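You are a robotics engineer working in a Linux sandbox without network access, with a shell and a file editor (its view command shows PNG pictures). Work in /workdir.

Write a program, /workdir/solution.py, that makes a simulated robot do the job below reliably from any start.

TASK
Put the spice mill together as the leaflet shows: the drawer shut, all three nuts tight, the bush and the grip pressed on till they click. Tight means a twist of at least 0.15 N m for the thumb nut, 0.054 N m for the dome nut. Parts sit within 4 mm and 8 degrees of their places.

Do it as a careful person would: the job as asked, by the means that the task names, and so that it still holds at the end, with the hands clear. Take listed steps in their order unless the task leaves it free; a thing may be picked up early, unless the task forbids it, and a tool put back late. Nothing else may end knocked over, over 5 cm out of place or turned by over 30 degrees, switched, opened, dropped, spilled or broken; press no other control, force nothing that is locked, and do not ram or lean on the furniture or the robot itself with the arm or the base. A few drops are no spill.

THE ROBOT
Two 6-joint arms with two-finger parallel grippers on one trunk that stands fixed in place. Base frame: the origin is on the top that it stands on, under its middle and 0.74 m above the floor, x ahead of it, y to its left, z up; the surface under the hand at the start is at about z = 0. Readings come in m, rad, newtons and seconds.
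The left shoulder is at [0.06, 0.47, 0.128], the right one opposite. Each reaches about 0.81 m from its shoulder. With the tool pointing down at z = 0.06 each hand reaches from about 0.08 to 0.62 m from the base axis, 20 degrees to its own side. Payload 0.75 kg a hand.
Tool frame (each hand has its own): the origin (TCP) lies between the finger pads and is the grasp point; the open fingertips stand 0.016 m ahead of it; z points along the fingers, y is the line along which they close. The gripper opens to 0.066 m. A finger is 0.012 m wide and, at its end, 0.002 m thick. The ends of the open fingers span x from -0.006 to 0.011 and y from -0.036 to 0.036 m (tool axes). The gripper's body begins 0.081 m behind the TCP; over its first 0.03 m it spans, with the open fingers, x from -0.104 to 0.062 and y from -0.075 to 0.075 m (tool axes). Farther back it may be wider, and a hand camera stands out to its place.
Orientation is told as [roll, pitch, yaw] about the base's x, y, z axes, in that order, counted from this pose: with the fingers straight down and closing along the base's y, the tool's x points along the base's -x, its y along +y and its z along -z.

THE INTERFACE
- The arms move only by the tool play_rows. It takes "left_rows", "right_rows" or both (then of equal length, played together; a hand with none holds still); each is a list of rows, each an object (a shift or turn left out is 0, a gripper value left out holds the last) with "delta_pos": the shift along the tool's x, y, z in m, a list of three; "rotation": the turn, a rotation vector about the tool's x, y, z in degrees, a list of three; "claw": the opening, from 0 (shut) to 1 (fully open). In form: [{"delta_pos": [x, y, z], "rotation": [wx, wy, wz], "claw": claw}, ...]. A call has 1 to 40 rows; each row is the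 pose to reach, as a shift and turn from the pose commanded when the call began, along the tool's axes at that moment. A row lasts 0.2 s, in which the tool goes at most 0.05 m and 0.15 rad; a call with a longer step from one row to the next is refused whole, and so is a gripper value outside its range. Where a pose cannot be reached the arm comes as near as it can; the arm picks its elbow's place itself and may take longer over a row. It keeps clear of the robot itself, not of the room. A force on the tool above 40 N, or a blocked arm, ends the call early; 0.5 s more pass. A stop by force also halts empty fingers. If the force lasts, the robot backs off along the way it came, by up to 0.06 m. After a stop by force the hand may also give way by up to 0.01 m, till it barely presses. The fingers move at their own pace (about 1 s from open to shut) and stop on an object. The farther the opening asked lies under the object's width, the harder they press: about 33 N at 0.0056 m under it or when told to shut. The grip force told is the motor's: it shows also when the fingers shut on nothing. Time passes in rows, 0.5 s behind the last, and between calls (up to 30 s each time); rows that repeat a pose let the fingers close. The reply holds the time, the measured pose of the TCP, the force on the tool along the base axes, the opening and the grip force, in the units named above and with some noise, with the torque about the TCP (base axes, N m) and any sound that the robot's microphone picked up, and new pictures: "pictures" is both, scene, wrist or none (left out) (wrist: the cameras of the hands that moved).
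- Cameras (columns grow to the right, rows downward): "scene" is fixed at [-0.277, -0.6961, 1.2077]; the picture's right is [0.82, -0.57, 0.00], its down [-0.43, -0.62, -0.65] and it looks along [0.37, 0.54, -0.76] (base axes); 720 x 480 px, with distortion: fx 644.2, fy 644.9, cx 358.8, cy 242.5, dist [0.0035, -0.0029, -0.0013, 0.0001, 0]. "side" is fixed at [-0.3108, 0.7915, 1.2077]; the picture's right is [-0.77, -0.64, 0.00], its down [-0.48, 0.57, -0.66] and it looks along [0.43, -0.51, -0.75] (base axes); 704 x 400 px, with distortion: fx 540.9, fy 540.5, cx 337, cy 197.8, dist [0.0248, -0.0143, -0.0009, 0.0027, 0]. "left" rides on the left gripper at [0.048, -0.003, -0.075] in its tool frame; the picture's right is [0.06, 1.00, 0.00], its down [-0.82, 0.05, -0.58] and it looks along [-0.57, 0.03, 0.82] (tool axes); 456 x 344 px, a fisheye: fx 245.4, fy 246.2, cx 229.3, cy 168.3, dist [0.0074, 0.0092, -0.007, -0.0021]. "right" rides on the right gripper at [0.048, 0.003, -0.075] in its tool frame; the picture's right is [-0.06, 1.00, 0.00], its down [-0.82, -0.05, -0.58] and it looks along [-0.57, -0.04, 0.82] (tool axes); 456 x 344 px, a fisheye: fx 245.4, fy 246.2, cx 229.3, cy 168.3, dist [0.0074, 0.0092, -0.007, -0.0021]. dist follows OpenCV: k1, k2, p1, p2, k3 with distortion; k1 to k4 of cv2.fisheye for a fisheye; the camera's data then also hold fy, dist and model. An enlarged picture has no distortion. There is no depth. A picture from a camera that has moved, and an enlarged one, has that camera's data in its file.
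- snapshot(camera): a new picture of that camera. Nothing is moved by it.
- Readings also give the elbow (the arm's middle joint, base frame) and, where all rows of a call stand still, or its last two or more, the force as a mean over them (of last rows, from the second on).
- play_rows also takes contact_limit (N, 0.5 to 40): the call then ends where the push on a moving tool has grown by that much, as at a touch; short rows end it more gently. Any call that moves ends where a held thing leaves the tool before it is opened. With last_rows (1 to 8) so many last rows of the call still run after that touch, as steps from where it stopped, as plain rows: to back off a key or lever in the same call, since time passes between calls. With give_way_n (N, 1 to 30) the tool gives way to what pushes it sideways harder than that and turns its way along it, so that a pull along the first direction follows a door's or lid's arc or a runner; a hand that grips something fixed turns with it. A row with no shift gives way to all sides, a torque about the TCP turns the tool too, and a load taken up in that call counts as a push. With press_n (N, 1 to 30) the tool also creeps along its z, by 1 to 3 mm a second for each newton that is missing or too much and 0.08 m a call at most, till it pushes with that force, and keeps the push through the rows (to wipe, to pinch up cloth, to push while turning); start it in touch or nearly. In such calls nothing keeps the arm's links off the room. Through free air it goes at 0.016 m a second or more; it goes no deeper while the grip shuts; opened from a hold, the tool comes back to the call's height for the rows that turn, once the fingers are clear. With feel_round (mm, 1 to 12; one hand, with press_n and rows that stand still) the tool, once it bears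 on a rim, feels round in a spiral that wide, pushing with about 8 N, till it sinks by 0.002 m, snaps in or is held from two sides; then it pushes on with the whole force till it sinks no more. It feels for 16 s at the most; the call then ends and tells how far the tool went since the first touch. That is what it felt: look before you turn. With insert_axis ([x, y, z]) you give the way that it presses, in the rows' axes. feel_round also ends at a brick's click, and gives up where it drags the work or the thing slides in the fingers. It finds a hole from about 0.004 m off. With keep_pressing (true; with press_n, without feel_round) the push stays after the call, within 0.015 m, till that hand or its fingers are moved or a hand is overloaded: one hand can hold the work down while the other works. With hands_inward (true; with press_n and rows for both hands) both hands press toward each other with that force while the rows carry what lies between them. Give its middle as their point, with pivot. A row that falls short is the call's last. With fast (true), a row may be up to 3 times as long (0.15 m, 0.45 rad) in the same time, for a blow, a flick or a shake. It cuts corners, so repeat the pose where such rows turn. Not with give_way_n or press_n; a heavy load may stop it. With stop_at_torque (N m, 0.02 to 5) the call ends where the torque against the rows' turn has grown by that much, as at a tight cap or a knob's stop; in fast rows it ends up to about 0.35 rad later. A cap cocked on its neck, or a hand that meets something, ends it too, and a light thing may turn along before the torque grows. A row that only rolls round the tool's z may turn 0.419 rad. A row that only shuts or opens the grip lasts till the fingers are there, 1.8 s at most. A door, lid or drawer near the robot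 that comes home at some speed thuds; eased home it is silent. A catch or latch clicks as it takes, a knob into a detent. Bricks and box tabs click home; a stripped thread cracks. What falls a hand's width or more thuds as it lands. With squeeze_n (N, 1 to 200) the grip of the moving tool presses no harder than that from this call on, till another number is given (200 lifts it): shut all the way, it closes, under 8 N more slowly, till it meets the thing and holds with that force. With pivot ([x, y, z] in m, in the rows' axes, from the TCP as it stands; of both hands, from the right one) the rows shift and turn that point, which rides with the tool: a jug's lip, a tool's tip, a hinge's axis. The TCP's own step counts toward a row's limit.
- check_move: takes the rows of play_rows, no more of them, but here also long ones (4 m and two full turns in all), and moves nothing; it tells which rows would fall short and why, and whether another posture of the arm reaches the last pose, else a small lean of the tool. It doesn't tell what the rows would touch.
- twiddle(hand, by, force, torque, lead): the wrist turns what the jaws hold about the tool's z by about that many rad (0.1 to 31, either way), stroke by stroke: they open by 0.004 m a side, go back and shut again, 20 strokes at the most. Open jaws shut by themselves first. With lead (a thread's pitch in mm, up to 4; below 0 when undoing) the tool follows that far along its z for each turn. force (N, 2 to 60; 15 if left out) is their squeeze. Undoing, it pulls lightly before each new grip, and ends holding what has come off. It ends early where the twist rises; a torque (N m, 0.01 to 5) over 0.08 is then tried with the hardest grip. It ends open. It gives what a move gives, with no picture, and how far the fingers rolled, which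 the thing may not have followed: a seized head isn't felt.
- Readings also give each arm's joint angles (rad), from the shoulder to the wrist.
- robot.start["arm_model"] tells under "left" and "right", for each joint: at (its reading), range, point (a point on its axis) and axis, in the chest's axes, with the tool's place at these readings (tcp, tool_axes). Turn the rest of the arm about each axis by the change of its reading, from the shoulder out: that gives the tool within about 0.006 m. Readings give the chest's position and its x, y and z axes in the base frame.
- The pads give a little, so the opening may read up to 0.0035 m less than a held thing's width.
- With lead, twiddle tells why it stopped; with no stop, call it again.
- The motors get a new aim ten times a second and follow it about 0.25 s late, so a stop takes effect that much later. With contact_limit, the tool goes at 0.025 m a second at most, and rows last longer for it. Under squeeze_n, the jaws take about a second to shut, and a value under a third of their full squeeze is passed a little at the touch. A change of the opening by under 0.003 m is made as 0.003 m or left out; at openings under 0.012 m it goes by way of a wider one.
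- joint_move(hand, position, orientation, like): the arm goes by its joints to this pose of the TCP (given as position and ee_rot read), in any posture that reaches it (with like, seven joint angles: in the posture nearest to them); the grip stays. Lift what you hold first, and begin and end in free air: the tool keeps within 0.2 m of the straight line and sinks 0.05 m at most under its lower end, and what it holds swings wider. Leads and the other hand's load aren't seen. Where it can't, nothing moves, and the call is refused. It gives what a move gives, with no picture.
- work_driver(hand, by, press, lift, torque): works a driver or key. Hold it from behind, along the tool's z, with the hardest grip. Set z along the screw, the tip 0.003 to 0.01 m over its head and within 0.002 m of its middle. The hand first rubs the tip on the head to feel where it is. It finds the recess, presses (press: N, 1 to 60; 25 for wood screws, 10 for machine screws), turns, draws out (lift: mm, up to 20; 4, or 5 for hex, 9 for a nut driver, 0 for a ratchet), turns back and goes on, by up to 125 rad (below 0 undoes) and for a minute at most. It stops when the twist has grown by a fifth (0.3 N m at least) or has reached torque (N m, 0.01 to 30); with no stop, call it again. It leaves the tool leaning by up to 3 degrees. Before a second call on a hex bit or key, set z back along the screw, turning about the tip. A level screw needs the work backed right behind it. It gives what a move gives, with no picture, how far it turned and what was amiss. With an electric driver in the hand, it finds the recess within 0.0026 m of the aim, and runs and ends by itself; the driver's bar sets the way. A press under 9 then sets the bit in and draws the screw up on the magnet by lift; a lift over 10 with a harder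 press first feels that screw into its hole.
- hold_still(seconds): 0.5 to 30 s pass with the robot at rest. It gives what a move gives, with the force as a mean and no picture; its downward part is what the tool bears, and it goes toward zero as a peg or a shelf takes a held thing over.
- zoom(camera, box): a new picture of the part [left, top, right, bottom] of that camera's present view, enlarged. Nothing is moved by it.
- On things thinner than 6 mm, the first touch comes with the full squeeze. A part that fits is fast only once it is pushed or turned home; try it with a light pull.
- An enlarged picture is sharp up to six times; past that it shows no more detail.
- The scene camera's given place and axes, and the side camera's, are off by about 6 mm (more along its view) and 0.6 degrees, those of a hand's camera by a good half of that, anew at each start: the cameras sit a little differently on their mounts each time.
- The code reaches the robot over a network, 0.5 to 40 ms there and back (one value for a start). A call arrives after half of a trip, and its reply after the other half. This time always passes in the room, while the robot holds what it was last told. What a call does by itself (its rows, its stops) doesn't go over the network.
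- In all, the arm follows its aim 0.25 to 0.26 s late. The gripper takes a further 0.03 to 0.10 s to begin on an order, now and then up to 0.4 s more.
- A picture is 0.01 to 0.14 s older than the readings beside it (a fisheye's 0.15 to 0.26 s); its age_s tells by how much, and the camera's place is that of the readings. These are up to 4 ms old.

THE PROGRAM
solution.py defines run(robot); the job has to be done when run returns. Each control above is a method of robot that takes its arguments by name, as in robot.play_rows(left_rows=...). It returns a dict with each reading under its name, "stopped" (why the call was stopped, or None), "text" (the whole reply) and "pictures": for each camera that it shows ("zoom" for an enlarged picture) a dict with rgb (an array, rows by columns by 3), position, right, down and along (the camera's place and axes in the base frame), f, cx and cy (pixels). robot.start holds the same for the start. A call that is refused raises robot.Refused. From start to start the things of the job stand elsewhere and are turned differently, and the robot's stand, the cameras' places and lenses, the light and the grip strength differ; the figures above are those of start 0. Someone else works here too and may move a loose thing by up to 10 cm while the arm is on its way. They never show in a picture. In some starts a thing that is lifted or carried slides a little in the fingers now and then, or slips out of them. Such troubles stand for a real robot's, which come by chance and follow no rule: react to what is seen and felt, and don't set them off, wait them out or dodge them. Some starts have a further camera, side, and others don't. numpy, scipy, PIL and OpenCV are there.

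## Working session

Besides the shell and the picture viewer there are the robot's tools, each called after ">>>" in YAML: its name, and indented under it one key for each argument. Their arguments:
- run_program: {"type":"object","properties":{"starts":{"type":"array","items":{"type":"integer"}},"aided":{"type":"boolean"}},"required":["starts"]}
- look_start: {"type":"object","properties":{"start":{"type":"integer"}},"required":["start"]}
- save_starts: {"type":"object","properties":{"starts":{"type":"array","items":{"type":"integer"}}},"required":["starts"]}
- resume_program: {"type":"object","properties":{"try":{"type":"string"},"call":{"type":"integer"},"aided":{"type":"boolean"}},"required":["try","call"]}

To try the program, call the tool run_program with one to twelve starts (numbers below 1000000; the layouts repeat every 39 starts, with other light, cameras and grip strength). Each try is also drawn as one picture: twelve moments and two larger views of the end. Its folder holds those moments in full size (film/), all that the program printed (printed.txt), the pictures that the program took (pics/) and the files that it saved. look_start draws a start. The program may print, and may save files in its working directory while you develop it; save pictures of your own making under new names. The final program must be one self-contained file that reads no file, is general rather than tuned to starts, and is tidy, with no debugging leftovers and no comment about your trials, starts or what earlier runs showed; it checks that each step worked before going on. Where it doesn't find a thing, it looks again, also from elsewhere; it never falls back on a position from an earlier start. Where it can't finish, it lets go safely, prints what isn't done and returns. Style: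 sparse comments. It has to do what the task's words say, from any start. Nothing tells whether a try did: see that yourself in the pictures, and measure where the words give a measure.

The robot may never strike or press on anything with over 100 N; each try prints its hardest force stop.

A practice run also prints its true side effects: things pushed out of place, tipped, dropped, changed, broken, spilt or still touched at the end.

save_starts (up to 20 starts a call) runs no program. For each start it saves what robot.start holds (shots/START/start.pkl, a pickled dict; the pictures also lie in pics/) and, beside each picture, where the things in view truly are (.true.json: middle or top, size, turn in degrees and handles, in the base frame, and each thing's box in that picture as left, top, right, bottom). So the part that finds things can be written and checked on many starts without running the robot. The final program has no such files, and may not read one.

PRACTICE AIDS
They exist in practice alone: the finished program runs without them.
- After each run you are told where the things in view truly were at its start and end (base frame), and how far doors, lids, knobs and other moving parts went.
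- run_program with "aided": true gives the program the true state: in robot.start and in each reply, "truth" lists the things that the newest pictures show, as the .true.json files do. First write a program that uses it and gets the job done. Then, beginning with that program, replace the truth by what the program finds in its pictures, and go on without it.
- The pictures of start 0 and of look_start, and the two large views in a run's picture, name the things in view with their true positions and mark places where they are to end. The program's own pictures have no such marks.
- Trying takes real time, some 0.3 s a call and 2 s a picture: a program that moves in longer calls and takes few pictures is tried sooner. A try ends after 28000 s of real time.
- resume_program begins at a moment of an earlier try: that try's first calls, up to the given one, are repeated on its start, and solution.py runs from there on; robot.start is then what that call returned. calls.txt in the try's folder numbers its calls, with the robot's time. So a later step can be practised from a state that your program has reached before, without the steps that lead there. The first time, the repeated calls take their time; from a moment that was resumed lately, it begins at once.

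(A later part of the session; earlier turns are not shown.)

```bash
cd /workdir; ls; wc -l src/*; cat mk.sh; cat src/steps.py
```

```text
__pycache__
build.sh
ck.py
cr.py
data.py
dev.py
exp
mk.sh
mk2.sh
mont.py
mv.py
old
ov.py
pics
plot.py
runs
shots
solution.py
src
start0
t10.py
t11.py
t12.py
t16.py
t17.py
t18.py
t19.py
t20.py
t21.py
t22.py
t23.py
t24.py
t25.py
t26.py
t27.py
t28.py
t29.py
t30.py
t31.py
t32.py
t33.py
t34.py
t35.py
t36.py
t40.py
t41.py
t42.py
t43.py
t44.py
t45.py
t46.py
t47.py
t48.py
t50.py
t51.py
t52.py
t53.py
t54.py
t55.py
t56.py
t60.py
t61.py
t62.py
t63.py
t9.py
v
   307 src/arm.py
   290 src/find.py
   112 src/geo.py
   394 src/job.py
   151 src/parts.py
   139 src/room.py
   210 src/scene.py
   425 src/steps.py
   261 src/vis.py
  2289 total
#!/bin/bash
# mk.sh [last step] [run dir] [step to resume]
cd /workdir
if [ -n "$2" ]; then R="('/workdir/runs/$2/ck_$3.pkl', '${4:-$3}')"; python3 -c "import pickle;print('call',pickle.load(open('/workdir/runs/$2/ck_$3.pkl','rb'))[0])"; else R=None; fi
printf "\nRESUME = $R\nLAST = '$1'\n" > /tmp/cfg.py
./build.sh src/geo.py src/vis.py src/arm.py src/room.py src/parts.py src/scene.py src/find.py src/job.py src/steps.py exp/log.py exp/mills.py exp/truth.py /tmp/cfg.py exp/dev.py


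# ---------------------------------------------------------------- the job

STROKE = 2.5
THREAD, CAUGHT = 11, 7.4
AXIS = PAD * EZ
SWEEP = [Block(45, None, (185, 280)), Block(122, None, (275, 350)), Block(60, None, (350, 450))]
SHUT = shift(-0.05, 0, 0.012)
PIN = (0.0803, 0, 0.008)
AWAY = -math.pi / 2


def upright(z, y=0.0):
    return [shift(0, y * MM, z * MM) @ t for t in turns(24)]


def lifted(T, mm):
    return shift(z=mm * MM) @ T


def at(T, p):
    return pose(T[:3, :3], p)


class Job(Hands):
    def fitted(self, kind):
        return next(p for p in self.parts if p.kind is kind and p.fitted)

    @property
    def tip(self):
        return apply(self.fitted(SPINDLE).T, (0, 0, LENGTH))

    @property
    def clicks(self):
        return self.heard('snap') - self.heard('pop')

    def bring(self, kind, seat):
        for _ in range(16):
            for _ in range(2):
                if self.lost_near is not None or not self.loose(kind):
                    self.find()
            if not self.loose(kind):
                raise Unfinished('the %s was not found' % kind.name)
            part, way, final = self.plan(min(self.loose(kind), key=lambda p: norm(p.middle - 5 * seat.poses[0][:3, 3])), seat)
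            if not self.take(way.arm, part, way.grasp, way.start):
                continue
            if final:
                self.hover(way.arm, seat, way.goal)
                return way.arm, way.goal
            self.lay(way.arm, way.goal, 10)
        raise Trouble('no way to take the %s to its place' % kind.name)

    def leave(self, arm, goal, height=0.06):
        part = arm.held
        part.fitted = True
        self.release(arm, height)
        part.T = goal

    def over_spindle(self, arm, goal, play, depth, mm):
        self.sight_spindle(arm, self.fitted(SPINDLE), play)
        self.enter(arm, at(goal, self.tip), depth, mm, 2.0)

    def drawer(self):
        """Slides the drawer more than half in, its nose dipping to the floor of the slot."""
        arm, goal = self.bring(DRAWER, Seat([shift(-0.033) @ SHUT], 61, -EX))
        for y, z, dip in ((0, 1.3, 1.2), (0, 1.3, 2.5), (2, 1.3, 1.5), (-2, 1.3, 1.5), (0, 3, 1.5)):
            lane = shift(0, y * MM, z * MM) @ goal @ pose(ry(dip * DEG))
            outside = shift(-0.061, 0, 0.002) @ lane
            self.poise(arm, outside, 0.7, 0.7, (0.086, 0, 0))
            self.feed(arm, shift(-0.061) @ lane, EZ, 0, 2)
            if self.feed(arm, lane, -EX, push=6) < 0.004:
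                return self.leave(arm, at(goal, [self.place(arm.held)[0, 3], *goal[1:3, 3]]))
            arm.go(arm.line(outside @ arm.grasp), speed=0.4, rest=2)
            self.check_hold(arm)
        arm.go(arm.line(shift(-0.005, 0, 0.02) @ arm.T), speed=0.4)
        raise Trouble('the drawer does not go in')

    def shut_drawer(self):
        drawer = self.fitted(DRAWER)
        blocks = self.obstacles([drawer])
        ways = [(self.cost(arm, [T @ grasp.T for S in (drawer.T, SHUT) for T in (S, lifted(S, 55))], 0.032, blocks) + grasp.cost, arm, grasp)
                for arm in self.arms for grasp in DRAWER.grasps]
        cost, arm, grasp = min(ways, key=first)
        if cost == math.inf:
            raise Trouble('no way to shut the drawer')
        self.park(self.other(arm))
        self.travel(arm, arm.solve(lifted(drawer.T, 55) @ grasp.T), claw=OPEN)
        drawer.T = shift(self.sight_drawer(arm)) @ SHUT
        if not self.pinch(arm, drawer, grasp):
            raise Trouble('the fingers missed the knob')
        self.feed(arm, SHUT, -EX, -0.004, 12 + 6 * min(self.failures, 3), 0.012)
        self.leave(arm, shift(self.place(drawer)[0, 3] - SHUT[0, 3]) @ SHUT, 0.07)
        arm.claw(OPEN)
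        drawer.T = shift(self.sight_drawer(arm)) @ SHUT
        if drawer.T[0, 3] < SHUT[0, 3] - 0.002:
            raise Trouble('the drawer is not shut')

    def sight_drawer(self, arm):
        """How far the drawer is from shut."""
        drawer = self.fitted(DRAWER)
        view, others = arm.zoom(apply(drawer.T, [(-0.028, -0.03, 0), (0, 0.03, 0.04)]), 0.01), self.bodies(arm, HEART, drawer)
        front, C = [DRAWER.shape[0], DRAWER.shape[3]], inv(arm.camera)
        T, _, score = max((fit(view, front, C @ shift(x * MM) @ drawer.T, others, (3, 1, 0.5), (0.5, 0.5, 1), np.eye(3)) for x in (-6, -3, 0, 3)),
                          key=lambda f: f[2])
        say('  drawer', score, six(offset(drawer.T, arm.camera @ T)), ((arm.camera @ T)[0, 3] - SHUT[0, 3]) * 1000)
        return (arm.camera @ T)[0, 3] - SHUT[0, 3]

    def spindle(self):
        arm, goal = self.bring(SPINDLE, Seat(upright(56), 40))
        goal = self.sight_frame(arm, HEART) @ goal
        arm.go(arm.line(lifted(goal, 45) @ arm.grasp), speed=0.5)
        self.enter(arm, lifted(goal, 17), 8)
        self.home(arm, goal, 5, 6)
        self.leave(arm, goal)
        self.check_spindle(arm)

    def check_spindle(self, arm):
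        """Makes sure that the spindle stands in the mill; one that has fallen over on it counts as loose again."""
        spindle, pivot = self.fitted(SPINDLE), np.array([0, 0, 0.085])
        fallen = [pose(rz(a * DEG) @ ry(b * DEG), pivot) @ shift(z=-0.027) for a in range(0, 360, 10) for b in range(30, 80, 10)]
        seen = None
        for _ in self.outlooks(arm, pivot + 0.05 * EZ, ((0, 50, 0.24), (25, 45, 0.26), (-25, 45, 0.26), (0, 60, 0.33))):
            seen = self.sight_spindle(arm, spindle, 20)[1]
            if seen > 0.2:
                return
            view, C, others = arm.zoom([pivot + 0.03 * EZ], 0.11), inv(arm.camera), self.bodies(arm, HEART, spindle)
            fallen.sort(key=lambda T: -coarse(view, SPINDLE.shape, C @ T, others, 12)[1])
            T, _, score = max((fit(view, SPINDLE.shape, C @ T, others, (4, 4, 3), (6, 6, 6), np.eye(3), 4) for T in fallen[:4]), key=lambda f: f[2])
            say('  fallen?', seen, score, tilt(arm.camera @ T))
            if score > max(0.15, 1.3 * seen):
                spindle.T, spindle.fitted = arm.camera @ T, False
                raise Trouble('the spindle has fallen over')
            if seen > 0.12:
                return
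        if seen is not None:
            self.lose(spindle, HEART)
            raise Trouble('the spindle does not stand in the mill')

    def ring(self):
        arm, goal = self.bring(RING, Seat(upright(88), 105))
        goal = self.sight_frame(arm, HEART) @ goal
        self.over_spindle(arm, goal, 20, 12, 2)
        self.enter(arm, lifted(goal, 6.5), 4)
        self.home(arm, goal, 2)
        self.leave(arm, goal, 0.12)

    def hopper(self):
        arm, goal = self.bring(HOPPER, Seat(upright(94.5), 99))
        goal = self.sight_frame(arm, HEART) @ goal
        self.over_spindle(arm, goal, 20, 12, 3)
        self.enter(arm, lifted(goal, 12.3), 6)
        self.home(arm, goal, 2, 4)
        self.leave(arm, goal)

    def bridge(self):
        arm, goal = self.bring(BRIDGE, Seat([shift(z=0.1323) @ pose(rz(a * DEG)) for a in (90, -90)], 61))
        goal = self.sight_frame(arm, (0, 0, 0.12)) @ goal
        self.over_spindle(arm, goal, 20, 12, 1)
        self.enter(arm, lifted(goal, 19.1), 7, 0.4, np.array([1, 1, 0.4]))
        self.home(arm, goal, 2)
        self.fitted(SPINDLE).T = shift(z=0.056)
        self.leave(arm, goal, 0.075)

    def start_nut(self, arm, goal):
        """Sets the held nut on its thread with the wrist wound back, and gives it a first turn."""
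        nut = arm.held
        for k, aside in enumerate(SEARCH):
            if k:
                arm.nudge(0.015 * EZ, speed=0.4)
                self.check_hold(arm)
            yaw = bearing(self.place(nut)[:3, 0])
            for share in np.linspace(1, 0, 9):
                T = pose(rz(yaw + (arm.wound + STROKE) * share), goal[:3, 3] + aside)
                q = arm.solve(lifted(T, THREAD + 12) @ arm.grasp)
                if q is not None and q[2] > BEND + 0.25 and SIGN[arm.side] * q[5] < arm.wound + 0.5:
                    break
            if q is None or not arm.go([q], speed=0.8) or not self.poise(arm, lifted(T, THREAD + 3), 0.4, 0.7):
                break
            if self.feed(arm, T, EZ, 0, 3, 0.004) > CAUGHT * MM:
                self.rub(arm, 1.5, 0)
                self.feed(arm, T, EZ, 0, 3, 0.003)
            start = arm.wound
            arm.roll(STROKE - start, squeeze_n=10, stop_at_torque=0.1)
            say('  caught', self.depth(arm, goal, EZ) * 1000)
            if self.depth(arm, goal, EZ) < (CAUGHT + 0.4 * k) * MM:
                arm.relax()
                nut.T, nut.fitted = goal, True
                self.nut, arm.held, arm.carrying = (arm, nut), None, None
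                return
            arm.roll(max(start - 0.3, -2.85) - arm.wound, squeeze_n=200)
        raise Trouble('the %s does not catch its thread' % nut.kind.name)

    def over_nut(self, arm, seat, height):
        """The tool's pose with the fingertips so high (mm) over a nut's seat, as upright as the arm's reach allows."""
        for lean in np.arange(20) * DEG:
            T = pose(attitude(arm.heading(seat), lean), seat + (height + 10 * lean) * MM * EZ) @ shift(*-AXIS)
            q = arm.solve(T)
            if q is not None and q[2] > BEND + 0.32:
                return T
        raise Trouble('the nut is out of reach')

    def screw(self, floor, squeeze, twist):
        """Runs the newest nut down and tightens it, the fingertips staying so high (mm) over its seat.
        A full stroke centres the hand on the nut, so the next one starts from there."""
        arm, nut = self.nut
        seat, wide, stops = nut.T[:3, 3], nut.kind.width + 0.008, 0
        centre = seat
        for _ in range(18):
            T = self.over_nut(arm, centre, floor + max(0, 4.5 - 0.18 * nut.turned))
            if norm(arm.error(T, AXIS)[0]) > 0.02:
                self.travel(arm, arm.solve(self.over_nut(arm, centre, 40)), claw=wide)
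                arm.go(arm.line(T), speed=0.4)
            arm.roll(-STROKE - arm.wound, claw=wide)
            if norm(arm.error(T, AXIS)[0] / [1.5, 1.5, 2]) > MM:
                arm.settle(T @ pose(rz(arm.wound)), AXIS, np.array([1, 1, 1.8]), 1.5, 0.008 * EZ)
            start = arm.wound
            going = arm.roll(STROKE - start, 2.8 if nut.turned < 20 else 1.4, claw=0, squeeze_n=10, stop_at_torque=0.08)
            if arm.opening < nut.kind.width / 3 and nut.turned < 10:
                self.nut = None
                self.lose(nut, HEART)
                raise Trouble('the %s has come off' % nut.kind.name)
            if arm.opening < nut.kind.width - 0.0035:
                centre = seat
                continue
            nut.turned += arm.wound - start
            if going:
                centre = seat + np.clip(apply(arm.T, AXIS) - seat, -0.003, 0.003) * [1, 1, 0]
                continue
            arm.roll(-arm.wound, claw=wide)
            arm.settle(T, AXIS, np.array([1.2, 1.2, 1.8]), 2, 0.008 * EZ)
            going = arm.roll(1.0, 0.35, claw=0, squeeze_n=squeeze, stop_at_torque=twist)
            nut.turned += arm.wound
            if not going and 'torque' in arm.stopped and arm.opening > nut.kind.width - 0.0035:
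                stops += 1
                say('  tight after', nut.turned / 2 / math.pi, arm.stopped)
                if nut.turned > 30 or stops == 3:
                    return
        raise Trouble('the %s does not get tight' % nut.kind.name)

    def let_go(self):
        arm, nut = self.nut
        arm.relax()
        arm.claw(nut.kind.width + 0.008)
        self.rise(arm, 0.06)
        self.nut = None

    def thumb_nut(self):
        if not self.nut:
            y = min(POSTS, key=lambda y: sum(p.T[1, 3] * y > 0 for p in self.parts if p.kind is THUMB_NUT and p.fitted))
            arm, goal = self.bring(THUMB_NUT, Seat(upright(140.4, y), 12))
            self.start_nut(arm, self.sight_frame(arm, goal[:3, 3]) @ goal)
        self.screw(4, 30, 0.25)
        self.let_go()

    def bush(self):
        arm, goal = self.bring(BUSH, Seat(upright(135), 59))
        goal = self.sight_frame(arm, (0, 0, 0.12)) @ goal
        self.over_spindle(arm, goal, 8, 26, 0.4)
        self.enter(arm, lifted(goal, 7.2), 4)
        self.home(arm, goal, 0.5)
        self.fitted(SPINDLE).T = shift(z=0.056)
        self.leave(arm, goal)

    def press_bush(self):
        if self.clicks < 1:
            self.press(self.fitted(BUSH), 0.016, 1, 50)
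        if self.clicks < 1:
            raise Trouble('the bush does not click')

    def on_spindle(self, arm, goal):
        """Centres the goal on the spindle as the camera sees it, and notes how the square is turned."""
        spindle = self.fitted(SPINDLE)
        spindle.T = shift(z=0.056)
        view = self.sight_spindle(arm, spindle, 3)[0]
        self.square = self.square + flats(view, inv(arm.camera) @ shift(*apply(spindle.T, (0, 0, 0.127))))
        return at(goal, [*self.tip[:2], goal[2, 3]])

    def washer(self, kind, z):
        arm, goal = self.bring(kind, Seat(upright(z), 194 - z))
        goal = self.on_spindle(arm, goal)
        self.enter(arm, lifted(goal, 193 - z), 16, 0.4, 2.0)
        self.home(arm, goal, 0)
        self.leave(arm, goal)

    def spacer(self):
        self.washer(SPACER, 151)

    def collar(self):
        self.washer(COLLAR, 162)

    def crank(self):
        arm, goal = self.bring(CRANK, Seat([pose(rz(self.square.argmax() * DEG), (0, 0, 0.171)) @ t for t in turns(4)], 23))
        goal = self.on_spindle(arm, goal)
        goal = goal @ pose(rz(wrap(self.square.argmax() * DEG - bearing(goal[:3, 0]), math.pi / 2)))
        self.enter(arm, lifted(goal, 22), 15, 0.4, 1.0, 10)
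        self.home(arm, goal, 0)
        self.leave(arm, at(pose(rz(bearing(self.place(arm.held)[:3, 0]))), goal[:3, 3]))

    def bar_crank(self, helper):
        """Puts the helper's shut fingers in the crank's way; tells the bearing at which the crank comes to rest."""
        crank, blocks, stops = bearing(self.fitted(CRANK).T[:3, 0]), self.blocks(helper) + SWEEP, []
        for swing, skew, lean in itertools.product(range(-75, 76, 15), (0, -25, 25), (60, 70, 80)):
            a = helper.heading(HEART) + math.pi + swing * DEG
            if abs(wrap(a - crank)) > 30 * DEG:
                T = pinch(rz(a) @ [80, 0, 0] + [0, 0, 172], attitude(a + math.pi + skew * DEG, lean * DEG), 10)
                stops.append((self.cost(helper, [T, T @ shift(z=-0.04)], 0, blocks) + abs(skew) / 25, a, T))
        cost, a, T = min(stops, key=first)
        if cost == math.inf:
            raise Trouble('no way to hold the crank')
        self.travel(helper, helper.solve(T @ shift(z=-0.04)), claw=0)
        helper.go(helper.line(T), speed=0.5)
        helper.settle(T, PAD, 2, 3)
        return a + 10 * DEG

    def wind(self, arm, angle):
        """Turns the spindle clockwise by the dome nut."""
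        while angle > 2 * DEG:
            arm.roll(-STROKE - arm.wound, claw=DOME_NUT.width + 0.008)
            start = arm.wound
            arm.roll(min(angle, 2 * STROKE), 1.0, claw=0, squeeze_n=10, rest=1)
            angle -= arm.wound - start

    def sight_crank(self, arm):
        """Finds where the crank points, first near where it did and then all round."""
        crank = self.fitted(CRANK)
        for span in (12, 180, 12):
            near = span < 180
            view = arm.zoom(apply(crank.T, crank.kind.points), 0.01) if near else arm.zoom([crank.T[:3, 3]], 0.1)
            C, others, ahead = inv(arm.camera), self.bodies(arm, HEART, crank), bearing(crank.T[:3, 0])
            guesses = [pose(rz(ahead + a * DEG) @ ry(2 * DEG), (0, 0, 0.171)) for a in range(-span, span + 1, 3)]
            guesses.sort(key=lambda T: -coarse(view, CRANK.shape, C @ T, others, 10 if near else 6)[1])
            T, _, score = max((fit(view, CRANK.shape, C @ T, others, (1.5, 1.5, 1), (1, 2, 5), T[:3, :3], 4) for T in guesses[:3]),
                              key=lambda f: f[2])
            say('  pin', score, six(offset(crank.T, arm.camera @ T)), math.degrees(bearing((arm.camera @ T)[:3, 0])))
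            if score > 0.15:
                crank.T = arm.camera @ T
                if near:
                    return
        raise Trouble('the crank is not to be seen')

    def dome_nut(self):
        if self.nut:
            arm, nut = self.nut
            self.park(self.other(arm))
            self.travel(arm, arm.solve(self.over_nut(arm, nut.T[:3, 3], 60)), claw=OPEN)
            self.sight_crank(arm)
        else:
            arm, goal = self.bring(DOME_NUT, Seat(upright(183), 10))
            goal = self.on_spindle(arm, goal)
        helper, crank = self.other(arm), self.fitted(CRANK)
        rest = self.bar_crank(helper)
        if not self.nut:
            self.start_nut(arm, goal)
        self.screw(2, 12, 0.1)
        crank.T = at(pose(rz(rest)), crank.T[:3, 3])
        helper.go(helper.line(helper.T @ shift(z=-0.04)), speed=0.5)
        self.park(helper)
        self.wind(arm, (rest - AWAY) % (2 * math.pi))
        crank.T = at(pose(rz(AWAY)), crank.T[:3, 3])
        self.let_go()

    def grip(self):
        crank = self.fitted(CRANK)
        arm, goal = self.bring(GRIP, Seat([shift(*apply(crank.T, PIN)) @ t for t in turns(24)], 17))
        self.sight_crank(arm)
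        if norm(apply(crank.T, PIN) - goal[:3, 3]) > 0.03:
            raise Trouble('the crank has turned')
        goal = at(goal, apply(crank.T, PIN))
        self.enter(arm, lifted(goal, 16), 8, 0.4, 1.5)
        self.home(arm, lifted(goal, 1), 0)
        self.leave(arm, self.place(arm.held))

    def press_grip(self):
        """Pressing the grip can lever the bush out of its click; the collar passes a push on to it."""
        for kind, opening, play, most in ((GRIP, 0, 5, min(35 + 5 * self.failures, 50)), (COLLAR, 0.032, 1, 50)):
            if self.clicks < 2:
                self.press(self.fitted(kind), opening, play, most)
        if self.clicks < 2:
            raise Trouble('the grip does not click')

    def aim_crank(self):
        """Sets the crank as the leaflet shows it, by shutting the fingers gently round the grip where that should be."""
        grip, crank = self.fitted(GRIP), self.fitted(CRANK)
        for _ in range(24):
            now = bearing(grip.T[:3, 3])
            a = now + np.clip(wrap(AWAY - now), -10 * DEG, 10 * DEG)
            goal, blocks = pose(rz(a - now)) @ grip.T, self.obstacles([grip])
            tools = [pinch(goal[:3, 3] / MM + 24 * EZ, attitude(a + math.pi + swing * DEG, lean * DEG), 5)
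                     for swing in (0, -20, 20, 180) for lean in range(0, 41, 5)]
            cost, arm, T = min(((self.cost(arm, [T, lifted(T, 45)], OPEN, blocks) + 3 * T[2, 2], arm, T) for arm in self.arms for T in tools), key=first)
            if cost == math.inf:
                raise Trouble('no way to turn the crank')
            self.park(self.other(arm))
            self.travel(arm, arm.solve(lifted(T, 45)), claw=OPEN)
            self.sight_fitted(arm, grip, 10)
            crank.T = pose(rz(bearing(grip.T[:3, 3]) - bearing(crank.T[:3, 0]))) @ crank.T
            say('  aim', math.degrees(bearing(grip.T[:3, 3])))
            if abs(wrap(AWAY - bearing(grip.T[:3, 3]))) < 1.5 * DEG:
                return
            if abs(wrap(a - bearing(grip.T[:3, 3]))) < 11 * DEG:
                arm.go(arm.line(T), speed=0.5)
                arm.settle(T, PAD, 1, 2)
                arm.claw(0, squeeze_n=5)
                arm.claw(OPEN)
                self.rise(arm, 0.05)
                grip.T = goal
        raise Trouble('the crank does not stay as the leaflet shows it')

    STEPS = ['settle_in', 'survey', 'drawer', 'shut_drawer', 'spindle', 'ring', 'hopper', 'bridge', 'thumb_nut', 'thumb_nut',
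             'bush', 'press_bush', 'spacer', 'collar', 'crank', 'dome_nut', 'grip', 'press_grip', 'aim_crank']

    def attempt(self, step):
        for self.failures in range(8):
            try:
                return step()
            except Unfinished:
                raise
            except Exception as trouble:
                say('TROUBLE', trouble if isinstance(trouble, Trouble) else traceback.format_exc()[-900:])
                reason = trouble
            if self.tried is not None:
                self.shunned, self.tried = self.shunned + [self.tried], None
            self.free_hands()
        raise Unfinished(reason)
```

```bash
cd /workdir; cat src/job.py
```

```text
# ---------------------------------------------------------------- handling

RISE = 0.055
Way = collections.namedtuple('Way', 'cost arm grasp start goal')
LANE = Block((-180, -60), (-35, 35), (0, 60))
SEARCH = [0.001 * math.sqrt(k) * rz(2.4 * k)[:, 0] for k in range(6)]


def strain(q):
    return (0.6 * abs(q[3]) + 3 * max(0, abs(q[5]) - 2.2) + 8 * max(0, 0.7 + BEND - q[2])
            + 5 * max(0, 0.6 - q[4]) + 8 * max(0, q[4] - 2.05))


class Seat:
    """Where a part goes: its equivalent poses, the way out of them, and how far out (mm) it is free of the mill."""

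    def __init__(self, poses, free, out=EZ, hover=(0, 0, 25)):
        self.poses, self.free, self.out, self.hover = poses, free * MM, out, np.array(hover) * MM

    def stations(self, T):
        at = lambda d: shift(*self.out * d) @ T
        return [T, at(self.free / 2), shift(*self.hover) @ at(self.free + 0.003)]


class Hands(Finder):
    spare = 0.012

    def spread(self, grasp):
        return min(OPEN, grasp.width + self.spare)

    def cost(self, arm, poses, opening, blocks, close=()):
        """How awkward it is to pass through these tool poses; the close blocks may be all but touched."""
        qs = [arm.solve(T) for T in poses]
        if any(q is None or q[2] < BEND + 0.3 for q in qs):
            return math.inf
        hand, gap = hand_balls(opening), 0.008
        for q in qs:
            balls = arm_balls(arm, q, hand)
            gap = clearance(balls, blocks, gap)
            if gap < 0.002 or clearance(balls, [TABLE, *close], 0.001) < 0.0004:
                return math.inf
        failures = sum(norm((S - poses[0])[:3, 3]) < 0.012 and norm(S[:3, :3] - poses[0][:3, :3]) < 0.3 for S in self.shunned)
        return max(map(strain, qs)) + (0.008 - gap) / 0.002 + 2 * failures

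    def ways_in(self, kind, T):
        back = shift(z=-0.022) if kind is HOPPER else np.eye(4)
        return [T, T @ back, shift(z=RISE / 2) @ T @ back, shift(z=RISE) @ T @ back]

    def pick_cost(self, arm, part, T, grasp, blocks):
        """The best of the part's equivalent poses to take it in by this grasp."""
        kind, G, best = part.kind, grasp.T, (math.inf, None)
        by_wall = grasp.width < 0.006
        own = [] if by_wall else [b.placed(T) for b in kind.blocks]
        if kind.round and not kind.stands(T):
            level = T @ pose(rz(math.atan2(T[2, 1], T[2, 0])))
            starts = [(abs(a) / 10, level @ t @ pose(rz(a * DEG))) for t in turns(2) for a in (0, -15, 15)]
        else:
            starts = [(0, T @ t) for t in turns(24 if kind.round else 2 if kind is BRIDGE else 1)]
        for extra, S in starts:
            if (S @ G)[2, 2] < -0.4 and extra < best[0]:
                best = min(best, (extra + self.cost(arm, self.ways_in(kind, S @ G), self.spread(grasp), blocks, own), S), key=first)
        return best

    def seat_cost(self, arm, part, seat, G, skip):
        stack = [p for p in self.parts if p.fitted]
        blocks = [b for b in self.obstacles([part, *stack, *skip]) if b not in FRAME_BLOCKS]
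        if any(clearance(as_balls(apply(S, part.kind.points)), blocks) < 0.004 for S in seat.stations(seat.poses[0])):
            return math.inf, None
        blocks, close = blocks + POST_BLOCKS, BODY_BLOCKS + [b for p in stack for b in p.blocks()]
        costs = [(self.cost(arm, [S @ G for S in seat.stations(T)], part.kind.width + 0.008, blocks, close), T) for T in seat.poses]
        return min(costs, key=first)

    def endings(self, part, seat, skip=()):
        """The ways to put the part in its seat; with no seat, all ways to carry it."""
        if seat is None:
            return [Way(grasp.cost, arm, grasp, None, None) for arm in self.arms for grasp in part.kind.holds]
        ways = [Way(grasp.cost + cost, arm, grasp, None, goal) for arm in self.arms for grasp in part.kind.grasps
                for cost, goal in [self.seat_cost(arm, part, seat, grasp.T, skip)]]
        return sorted((w for w in ways if w.cost < math.inf), key=first)

    def ways(self, part, T, endings, skip=()):
        """Those of the endings that can begin with taking the part at T, the best first."""
        blocks = self.obstacles([part, *skip])
        ways = [w._replace(cost=w.cost + cost, start=start) for w in endings for cost, start in [self.pick_cost(w.arm, part, T, w.grasp, blocks)]]
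        return sorted((w for w in ways if w.cost < math.inf), key=first)

    def spots(self, part, rest, arms, keep_free):
        """Poses for the part to rest so on free table, the handiest first."""
        kind = part.kind
        P = self.cells[HANDY & self.clean]
        blocks = self.obstacles([part]) + keep_free + ([] if kind is DRAWER else [LANE])
        room = np.min([b.distance(P + [0, 0, z]) for b in blocks for z in (0, 0.07)], 0) - kind.radius
        reach = [np.linalg.norm(P[:, :2] - apply(arm.base, SHOULDER[arm.side])[:2], axis=1) for arm in arms]
        cost = np.max(np.abs(np.array(reach) - 0.35), 0)**2 * 10 + 8 * np.maximum(0, 0.06 - room) + 0.3 * np.linalg.norm(P - part.middle, axis=1)
        yaws = np.arange(1 if kind.stands(rest) else 8) * math.pi / 4
        return (kind.on_table(rest, P[i], yaw) for i in np.argsort(cost) if room[i] > 0.015 for yaw in yaws)

    def relay(self, part, rest, endings, keep_free=(), skip=()):
        """A way to lay the part down so that one of the endings can begin."""
        carries = [w for w in self.endings(part, None) if abs(tilt(w.grasp.T) + tilt(rest) - 180) < 66]
        firsts, found = self.ways(part, part.T, carries, skip), []
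        blocks = self.obstacles([part])
        for giver, taker in itertools.product(self.arms, self.arms):
            gives, takes = [w for w in firsts if w.arm is giver][:4], [w for w in endings if w.arm is taker][:4]
            enough = len(found) + 4
            for spot in itertools.islice(self.spots(part, rest, (giver, taker), list(keep_free)), 200 if gives and takes else 0):
                later = self.ways(part, spot, takes)
                found += sorted((w._replace(cost=w.cost + cost + later[0].cost, goal=goal) for w in gives if later
                                 for cost, goal in [self.pick_cost(giver, part, spot, w.grasp, blocks)] if cost < math.inf), key=first)[:1]
                if len(found) >= enough:
                    break
        return min(found, key=first, default=None)

    def plan(self, part, seat):
        """What to move next for the part to reach its seat, and how; in a tight place the fingers open less."""
        for self.spare in (0.012, 0.007):
            move = self.next_move(part, seat)
            if move:
                return move
        raise Trouble('no way to take the %s to its place' % part.kind.name)

    def next_move(self, part, seat):
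        endings = self.endings(part, seat)
        ways = self.ways(part, part.T, endings)
        if ways and ways[0].cost < 6:
            return part, ways[0], True
        relay = self.relay(part, part.kind.rests[0], endings)
        if ways and (relay is None or relay.cost + 3 > ways[0].cost):
            return part, ways[0], True
        carry = self.endings(part, None)
        if relay is None and abs(tilt(part.T) - tilt(part.kind.rests[0])) > 30 and len(part.kind.rests) > 1:
            relay = self.relay(part, part.kind.rests[1], [w for w in carry if 120 < tilt(w.grasp.T) < 150])
        if relay:
            return part, relay, False
        spot = part.middle if endings else seat.stations(seat.poses[0])[1][:3, 3]
        near = sorted((p for p in self.parts if p is not part and not p.fitted and p.kind.holds), key=lambda p: norm(p.middle - spot))[:5]
        for skip in itertools.chain(*(itertools.combinations(near, n) for n in range(1, 6))):
            if self.ways(part, part.T, carry, skip) if endings else self.endings(part, seat, skip):
                for other in skip:
                    way = self.relay(other, other.kind.rests[0], self.endings(other, None), [Block(60, None, (0, 50), spot[:2] / MM)])
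                    if way:
                        return other, way, False
        return None

    def pinch(self, arm, part, grasp):
        """Comes down on the part and shuts the fingers; tells whether they hold it."""
        kind, T = part.kind, part.T @ grasp.T
        self.tried = T = shift(z=max(0, 0.0006 - apply(T, hand_balls(grasp.width)[:, :3])[:, 2].min())) @ T
        hop = -0.012 * T[:3, 2] if kind is HOPPER else HOP
        near = T @ shift(z=-0.022) if kind is HOPPER else shift(z=min(0.03, apply(part.T, kind.points)[:, 2].max() + 0.003)) @ T
        arm.claw(self.spread(grasp))
        if (arm.go(arm.line(near)) and arm.settle(near, PAD, np.array([1.5, 1.5, 3]), 1.5, hop)
                and arm.nudge(arm.error(T, PAD)[0] * 0.9, speed=0.5) and arm.settle(T, PAD, 0.7, 0.8, hop)):
            arm.claw(0, squeeze_n=200)
        if arm.opening < 0.0008 or abs(arm.opening - grasp.width + 0.001) > 0.003:
            arm.claw(self.spread(grasp))
            arm.go(arm.line(near), speed=0.5)
            self.rise(arm, RISE)
            return False
        arm.held, arm.grasp, arm.planned, arm.carrying = part, inv(part.T) @ arm.T, grasp, arm.opening
        arm.grasp = arm.grasp @ shift(y=(inv(arm.grasp) @ grasp.T)[1, 3])
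        return True

    def take(self, arm, part, grasp, start):
        """Lifts the part, provided that it still lies as it did."""
        kind, above = part.kind, self.ways_in(part.kind, start @ grasp.T)[-1]
        self.park(self.other(arm))
        part.T = start
        self.travel(arm, arm.solve(above), claw=OPEN if self.cost(arm, [above], OPEN, self.obstacles()) < math.inf else self.spread(grasp))
        if not self.sight(arm, part):
            self.shunned.append(start @ grasp.T)
            self.lose(part, part.middle)
            return False
        part.T = part.T @ min(turns(360 if kind.round else 2 if kind is BRIDGE else 1), key=lambda t: -np.trace(inv(start) @ part.T @ t))
        if norm((part.middle - apply(start, kind.middle)) / [7, 7, 2.5]) > MM or norm(offset(start, part.T)[3:]) > 10 * DEG:
            return False
        if not self.pinch(arm, part, grasp):
            raise Trouble('the fingers missed the %s' % kind.name)
        self.rise(arm, RISE)
        return True

    def lose(self, part, near):
        self.parts, self.lost_near = [p for p in self.parts if p is not part], near
        self.strayed.add(part.kind)

    def check_hold(self, arm):
        """Measures how the part sits in the fingers."""
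        part, kind = arm.held, arm.held.kind
        view, others = arm.zoom(apply(self.place(part), kind.points), 0.008), self.bodies(arm, arm.T[:3, 3], part)
        before, axes, pads = inv(arm.grasp @ arm.mount), inv(arm.grasp)[:3, :3], inv(arm.mount) @ shift(*PAD - 0.004 * EZ)

        def best(poses, mm, deg):
            if len(poses) > 5:
                poses = sorted(poses, key=lambda T: -coarse(view, kind.shape, T, others, 3)[1])[:3]
            return max((fit(view, kind.shape, T, others, mm, deg, axes)[::2] for T in poses), key=lambda f: f[1])

        def slid(T, xs, zs, rolls, pitches):
            moves = itertools.product(xs, [0], zs, rolls, pitches, [0])
            return [moved(pads, np.array(d) * np.repeat([MM, DEG], 3)) @ inv(pads) @ T for d in moves]

        if kind is HOPPER:
            mm, deg = (2, 2, 2), (6, 6, 6)
            T, score = best(slid(before, [0], [0], (-8, -4, 0, 4, 8), (-8, -4, 0, 4, 8)), mm, deg)
        else:
            mm, deg = (1.5, 0.5, 1.5), (1, 4, 1)
            T, score = best([before @ pose(rz(a * DEG)) for a in ((0, -3, 3, -7, 7) if kind is CRANK else (0,))], (1, 0.5, 0.4), (1, 3, 1))
        U, other = best(slid(T, (-3, 0, 3), (0, 2, 4, 7), [0], range(-18, 19, 6)), mm, deg)
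        say('  hold?', score, other, six(offset(pads, U @ inv(T) @ pads)))
        if other > 1.12 * score + 0.01:
            T, score = U, other
        if score < 0.2:
            view = arm.zoom([apply(arm.T, PAD)], 1.5 * kind.radius)
            U, other = best(slid(before, (-4, 0, 4), (0, 4, 8), [0], range(-90, 91, 5)), mm, deg)
            say('  hold??', score, other, six(offset(pads, U @ inv(before) @ pads)))
            if other > 1.3 * score + 0.02:
                T, score = U, other
        if score > 0.14:
            arm.grasp = inv(arm.mount @ T @ pose(rz(-offset(before, T)[5] * kind.round)))
        elif self.failures < 3:
            raise Trouble('the %s does not show where it should be held' % kind.name)
        return score

    def hover(self, arm, seat, goal):
        """Takes the held part to where the camera sees past it to its seat."""
        T, blocks = seat.stations(goal)[-1] @ arm.grasp, self.blocks(arm)
        ahead = unit((T @ arm.mount)[:3, 2] * [1, 1, 0]) * (seat.out is EZ)
        mouth = goal[:3, 3] + seat.out * seat.free + [0.007 * rz(a)[:, 0] - z * EZ for a in range(6) for z in (0, 0.015)]
        bodies, places = [arm.hand(), (arm.held.kind.shape, inv(arm.grasp @ arm.mount))], []
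        for on, aside in itertools.product((0.02, 0.01, 0), (0, 0.025, -0.025)):
            U = shift(*ahead * on + np.cross(EZ, ahead) * aside) @ T
            X = apply(inv(U @ arm.mount), mouth)
            hidden = np.mean(first_hit(bodies, 0 * X, X) < 1)
            if arm.solve(U) is not None:
                places.append((hidden + 4 * abs(aside) - 4 * on + 2 * (self.cost(arm, [U], arm.opening, blocks) == math.inf), arm.solve(U)))
        self.tried = goal @ arm.grasp
        self.travel(arm, min(places, key=first, default=(0, None))[1])
        self.check_hold(arm)
        slid = norm(offset(arm.planned.T, arm.grasp) / np.repeat([MM, DEG], 3)) > 4
        if slid and self.failures < 4 and self.seat_cost(arm, arm.held, Seat([goal], seat.free / MM, seat.out), arm.grasp, ())[0] == math.inf:
            raise Trouble('the %s has slid in the fingers' % arm.held.kind.name)

    def depth(self, arm, goal, out):
        return (self.place(arm.held)[:3, 3] - goal[:3, 3]) @ out

    def feed(self, arm, goal, out, end=0.0, push=4.0, step=0.008):
        """Moves the held part along its way until it is at the end or pushes with so many newtons; tells how far it is short."""
        now, ahead, idle = self.depth(arm, goal, out), 0.0, arm.force @ out
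        while now > end + 0.0005 and ahead < 0.002 * push + 0.004:
            size = min(now - end + 0.001, step, 0.003 if ahead > 0.002 else step)
            aside = goal[:3, 3] + out * now - self.place(arm.held)[:3, 3]
            if not arm.nudge(aside * max(0, 0.6 - 0.0006 / norm(aside)) - out * size, speed=0.25):
                break
            before, now = now, self.depth(arm, goal, out)
            slow = before - now < 0.6 * size
            ahead = size - (before - now) + ahead * slow
            if slow and arm.force @ out - idle > push:
                break
        return now - end

    def rub(self, arm, radius, yaw):
        """Circles and rocks the held part on what it rests on, so that it finds its way in."""
        t = np.linspace(0, 1, 37)[1:]
        moves = [(radius * MM * math.sin(math.pi * u)**0.5 * rz(10 * math.pi * u)[:, 0], yaw * DEG * math.sin(2 * math.pi * u) * EZ) for u in t[:-1]]
        arm.sway([*moves, (np.zeros(3), np.zeros(3))], inv(arm.grasp)[:3, 3])

    def enter(self, arm, mouth, depth, mm=0.4, deg=1.0, yaw=0):
        """Gets the held part so deep (mm) past the pose where it first can touch."""
        for k, aside in enumerate(SEARCH):
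            T = shift(*aside) @ mouth
            if k:
                arm.nudge(0.014 * EZ, speed=0.4)
                self.check_hold(arm)
            if not self.poise(arm, shift(z=0.003) @ T, mm, deg):
                break
            for again in (True, False):
                if self.feed(arm, T, EZ, -depth * MM) < min(0.002, depth * MM / 2):
                    return
                if again:
                    self.rub(arm, 2.5, yaw * min(k + 1, 3))
        raise Trouble('the %s does not go in' % arm.held.kind.name)

    def home(self, arm, goal, beyond, slack=2):
        """Lowers the held part into its seat, at most so far (mm) beyond it or short of it."""
        for _ in range(3):
            if self.feed(arm, goal, EZ, -beyond * MM) < (beyond + slack) * MM:
                return
            self.rub(arm, 1.5, 0)
        raise Trouble('the %s does not go home' % arm.held.kind.name)

    def sight_fitted(self, arm, part, play):
        """Corrects a fitted part's place, which is known to within play (mm) sideways."""
        view = arm.zoom([part.middle], 0.025 + play * MM)
        seen = fit(view, part.kind.shape, inv(arm.camera) @ part.T, self.bodies(arm, part.middle, part), (play, play, 1), (1, 1, 1), np.eye(3), play)
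        say('  top', seen[2], (apply(arm.camera @ seen[0], part.kind.middle) - part.middle) * 1000)
        part.T = shift(*(apply(arm.camera @ seen[0], part.kind.middle) - part.middle)[:2]) @ part.T

    def press(self, part, opening, play, most):
        """Presses the part down with the fingertips until something clicks, with so many newtons at most."""
        top = lambda: apply(part.T, (0, 0, part.kind.points[:, 2].max()))
        blocks, ways = self.obstacles([p for p in self.parts if p.fitted]), []
        close = [b for p in self.parts if p.fitted and p is not part for b in p.blocks()]
        for arm, swing, lean, roll in itertools.product(self.arms, (0, -30, 30, -60, 60), np.arange(0, 25, 3) * DEG, (0, math.pi)):
            corner = PAD + [0.005 * math.cos(roll) * (lean > 0), 0, 0]
            T = pose(attitude(arm.heading(top()) + swing * DEG, lean, roll), top()) @ shift(*-corner)
            ways.append((self.cost(arm, [T, shift(z=0.05) @ T], opening, blocks, close) + lean * 10 + abs(swing) / 100, arm, T, corner))
        cost, arm, T, corner = min(ways, key=first)
        if cost == math.inf:
            raise Trouble('no way to press the %s' % part.kind.name)
        self.park(self.other(arm))
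        self.travel(arm, arm.solve(shift(z=0.05) @ T), claw=0.03)
        self.sight_fitted(arm, part, play)
        T, snaps = shift(*top() - apply(T, corner)) @ T, self.heard('snap')
        arm.claw(opening)
        arm.go(arm.line(shift(z=0.003) @ T), speed=0.5)
        if arm.settle(shift(z=0.003) @ T, corner, np.array([0.8, 0.8, 1.5]), 0.8):
            arm.nudge(-0.006 * EZ, speed=0.25)
            for newtons in range(10, most + 1, 5):
                going = self.heard('snap') == snaps and arm.push(-newtons * EZ, corner)
                say('  press', newtons, arm.force, (apply(arm.T, corner) - top()) * 1000)
                if not going:
                    break
        arm.relax()
        self.rise(arm, 0.06)

    def poise(self, arm, T, mm, deg, nose=(0, 0, 0)):
        """Brings the held part down to T; tells whether nothing was in the way."""
        return (arm.go(arm.line(shift(z=0.008) @ T @ arm.grasp), speed=0.5) and arm.go(arm.line(T @ arm.grasp), speed=0.3)
                and arm.settle(T @ arm.grasp, apply(inv(arm.grasp), nose), np.array([mm, mm, mm + 0.8]), deg))

    def lay(self, arm, goal, slack):
        """Lays the held part down, unless it is stopped more than slack (mm) over the table."""
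        part = arm.held
        self.travel(arm, arm.solve(shift(z=RISE) @ goal @ arm.grasp))
        self.poise(arm, shift(z=0.004) @ goal, 2, 2)
        if self.feed(arm, goal, EZ, -0.001, 2) > slack * MM:
            self.clean &= np.linalg.norm(self.cells - goal[:3, 3], axis=1) > 0.12
            raise Trouble('something is in the way of the %s' % part.kind.name)
        self.release(arm)
        part.T = shift(*(part.T - goal)[:2, 3]) @ goal

    def put_down(self, arm, slack):
        part, blocks = arm.held, self.obstacles([arm.held])
        choices = (arm.planned._replace(T=arm.grasp), 5), (arm.planned, 5), (arm.planned, math.inf)
        for rest, (grasp, limit) in itertools.product(part.kind.rests, choices):
            for spot in itertools.islice(self.spots(part, rest, [arm], []), 200):
                cost, goal = self.pick_cost(arm, part, spot, grasp, blocks)
                if cost < limit:
                    arm.grasp = grasp.T
                    return self.lay(arm, goal, slack)
        raise Trouble('no place to put the %s down' % part.kind.name)

    def free_hand(self, arm, slack):
        """Takes the hand off the mill, and lays down what it carries."""
        arm.relax()
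        if not arm.carrying or arm.held.fitted:
            arm.claw(arm.opening + 0.01)
            if arm.held and not arm.held.fitted:
                self.lose(arm.held, arm.T[:3, 3])
            arm.held = None
        self.rise(arm, max(0.27 - arm.T[2, 3], 0.01) if norm(arm.T[:2, 3]) < 0.1 else max(0.08 - arm.T[2, 3], 0.01))
        if arm.held:
            self.put_down(arm, slack)

    def free_hands(self):
        for arm in self.arms:
            for slack in (12, 100, 100, 100):
                with contextlib.suppress(Trouble, arm.robot.Refused):
                    self.free_hand(arm, slack)
                if not arm.held:
                    break
            else:
                raise Unfinished('the %s cannot be laid down' % arm.held.kind.name)

    def release(self, arm, leave=0.06):
        part = arm.held
        part.T = self.place(part)
        arm.relax()
        arm.claw(arm.planned.width + 0.008)
        arm.held = None
        if part.kind is HOPPER:
            arm.go(arm.line(arm.T @ shift(z=-0.022)), speed=0.5)
        self.rise(arm, leave)

    def rise(self, arm, height):
        """Goes straight up, drawing the hand in where the arm's reach ends."""
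        inward = -rz(arm.heading(arm.T[:3, 3]))[:, 0]
        for back in np.arange(5) * 0.15:
            T = shift(*(EZ + back * inward) * height) @ arm.T
            q = arm.solve(T)
            if q is not None and q[2] > BEND + 0.2:
                break
        arm.go(arm.line(T), speed=0.6, rest=1)
```

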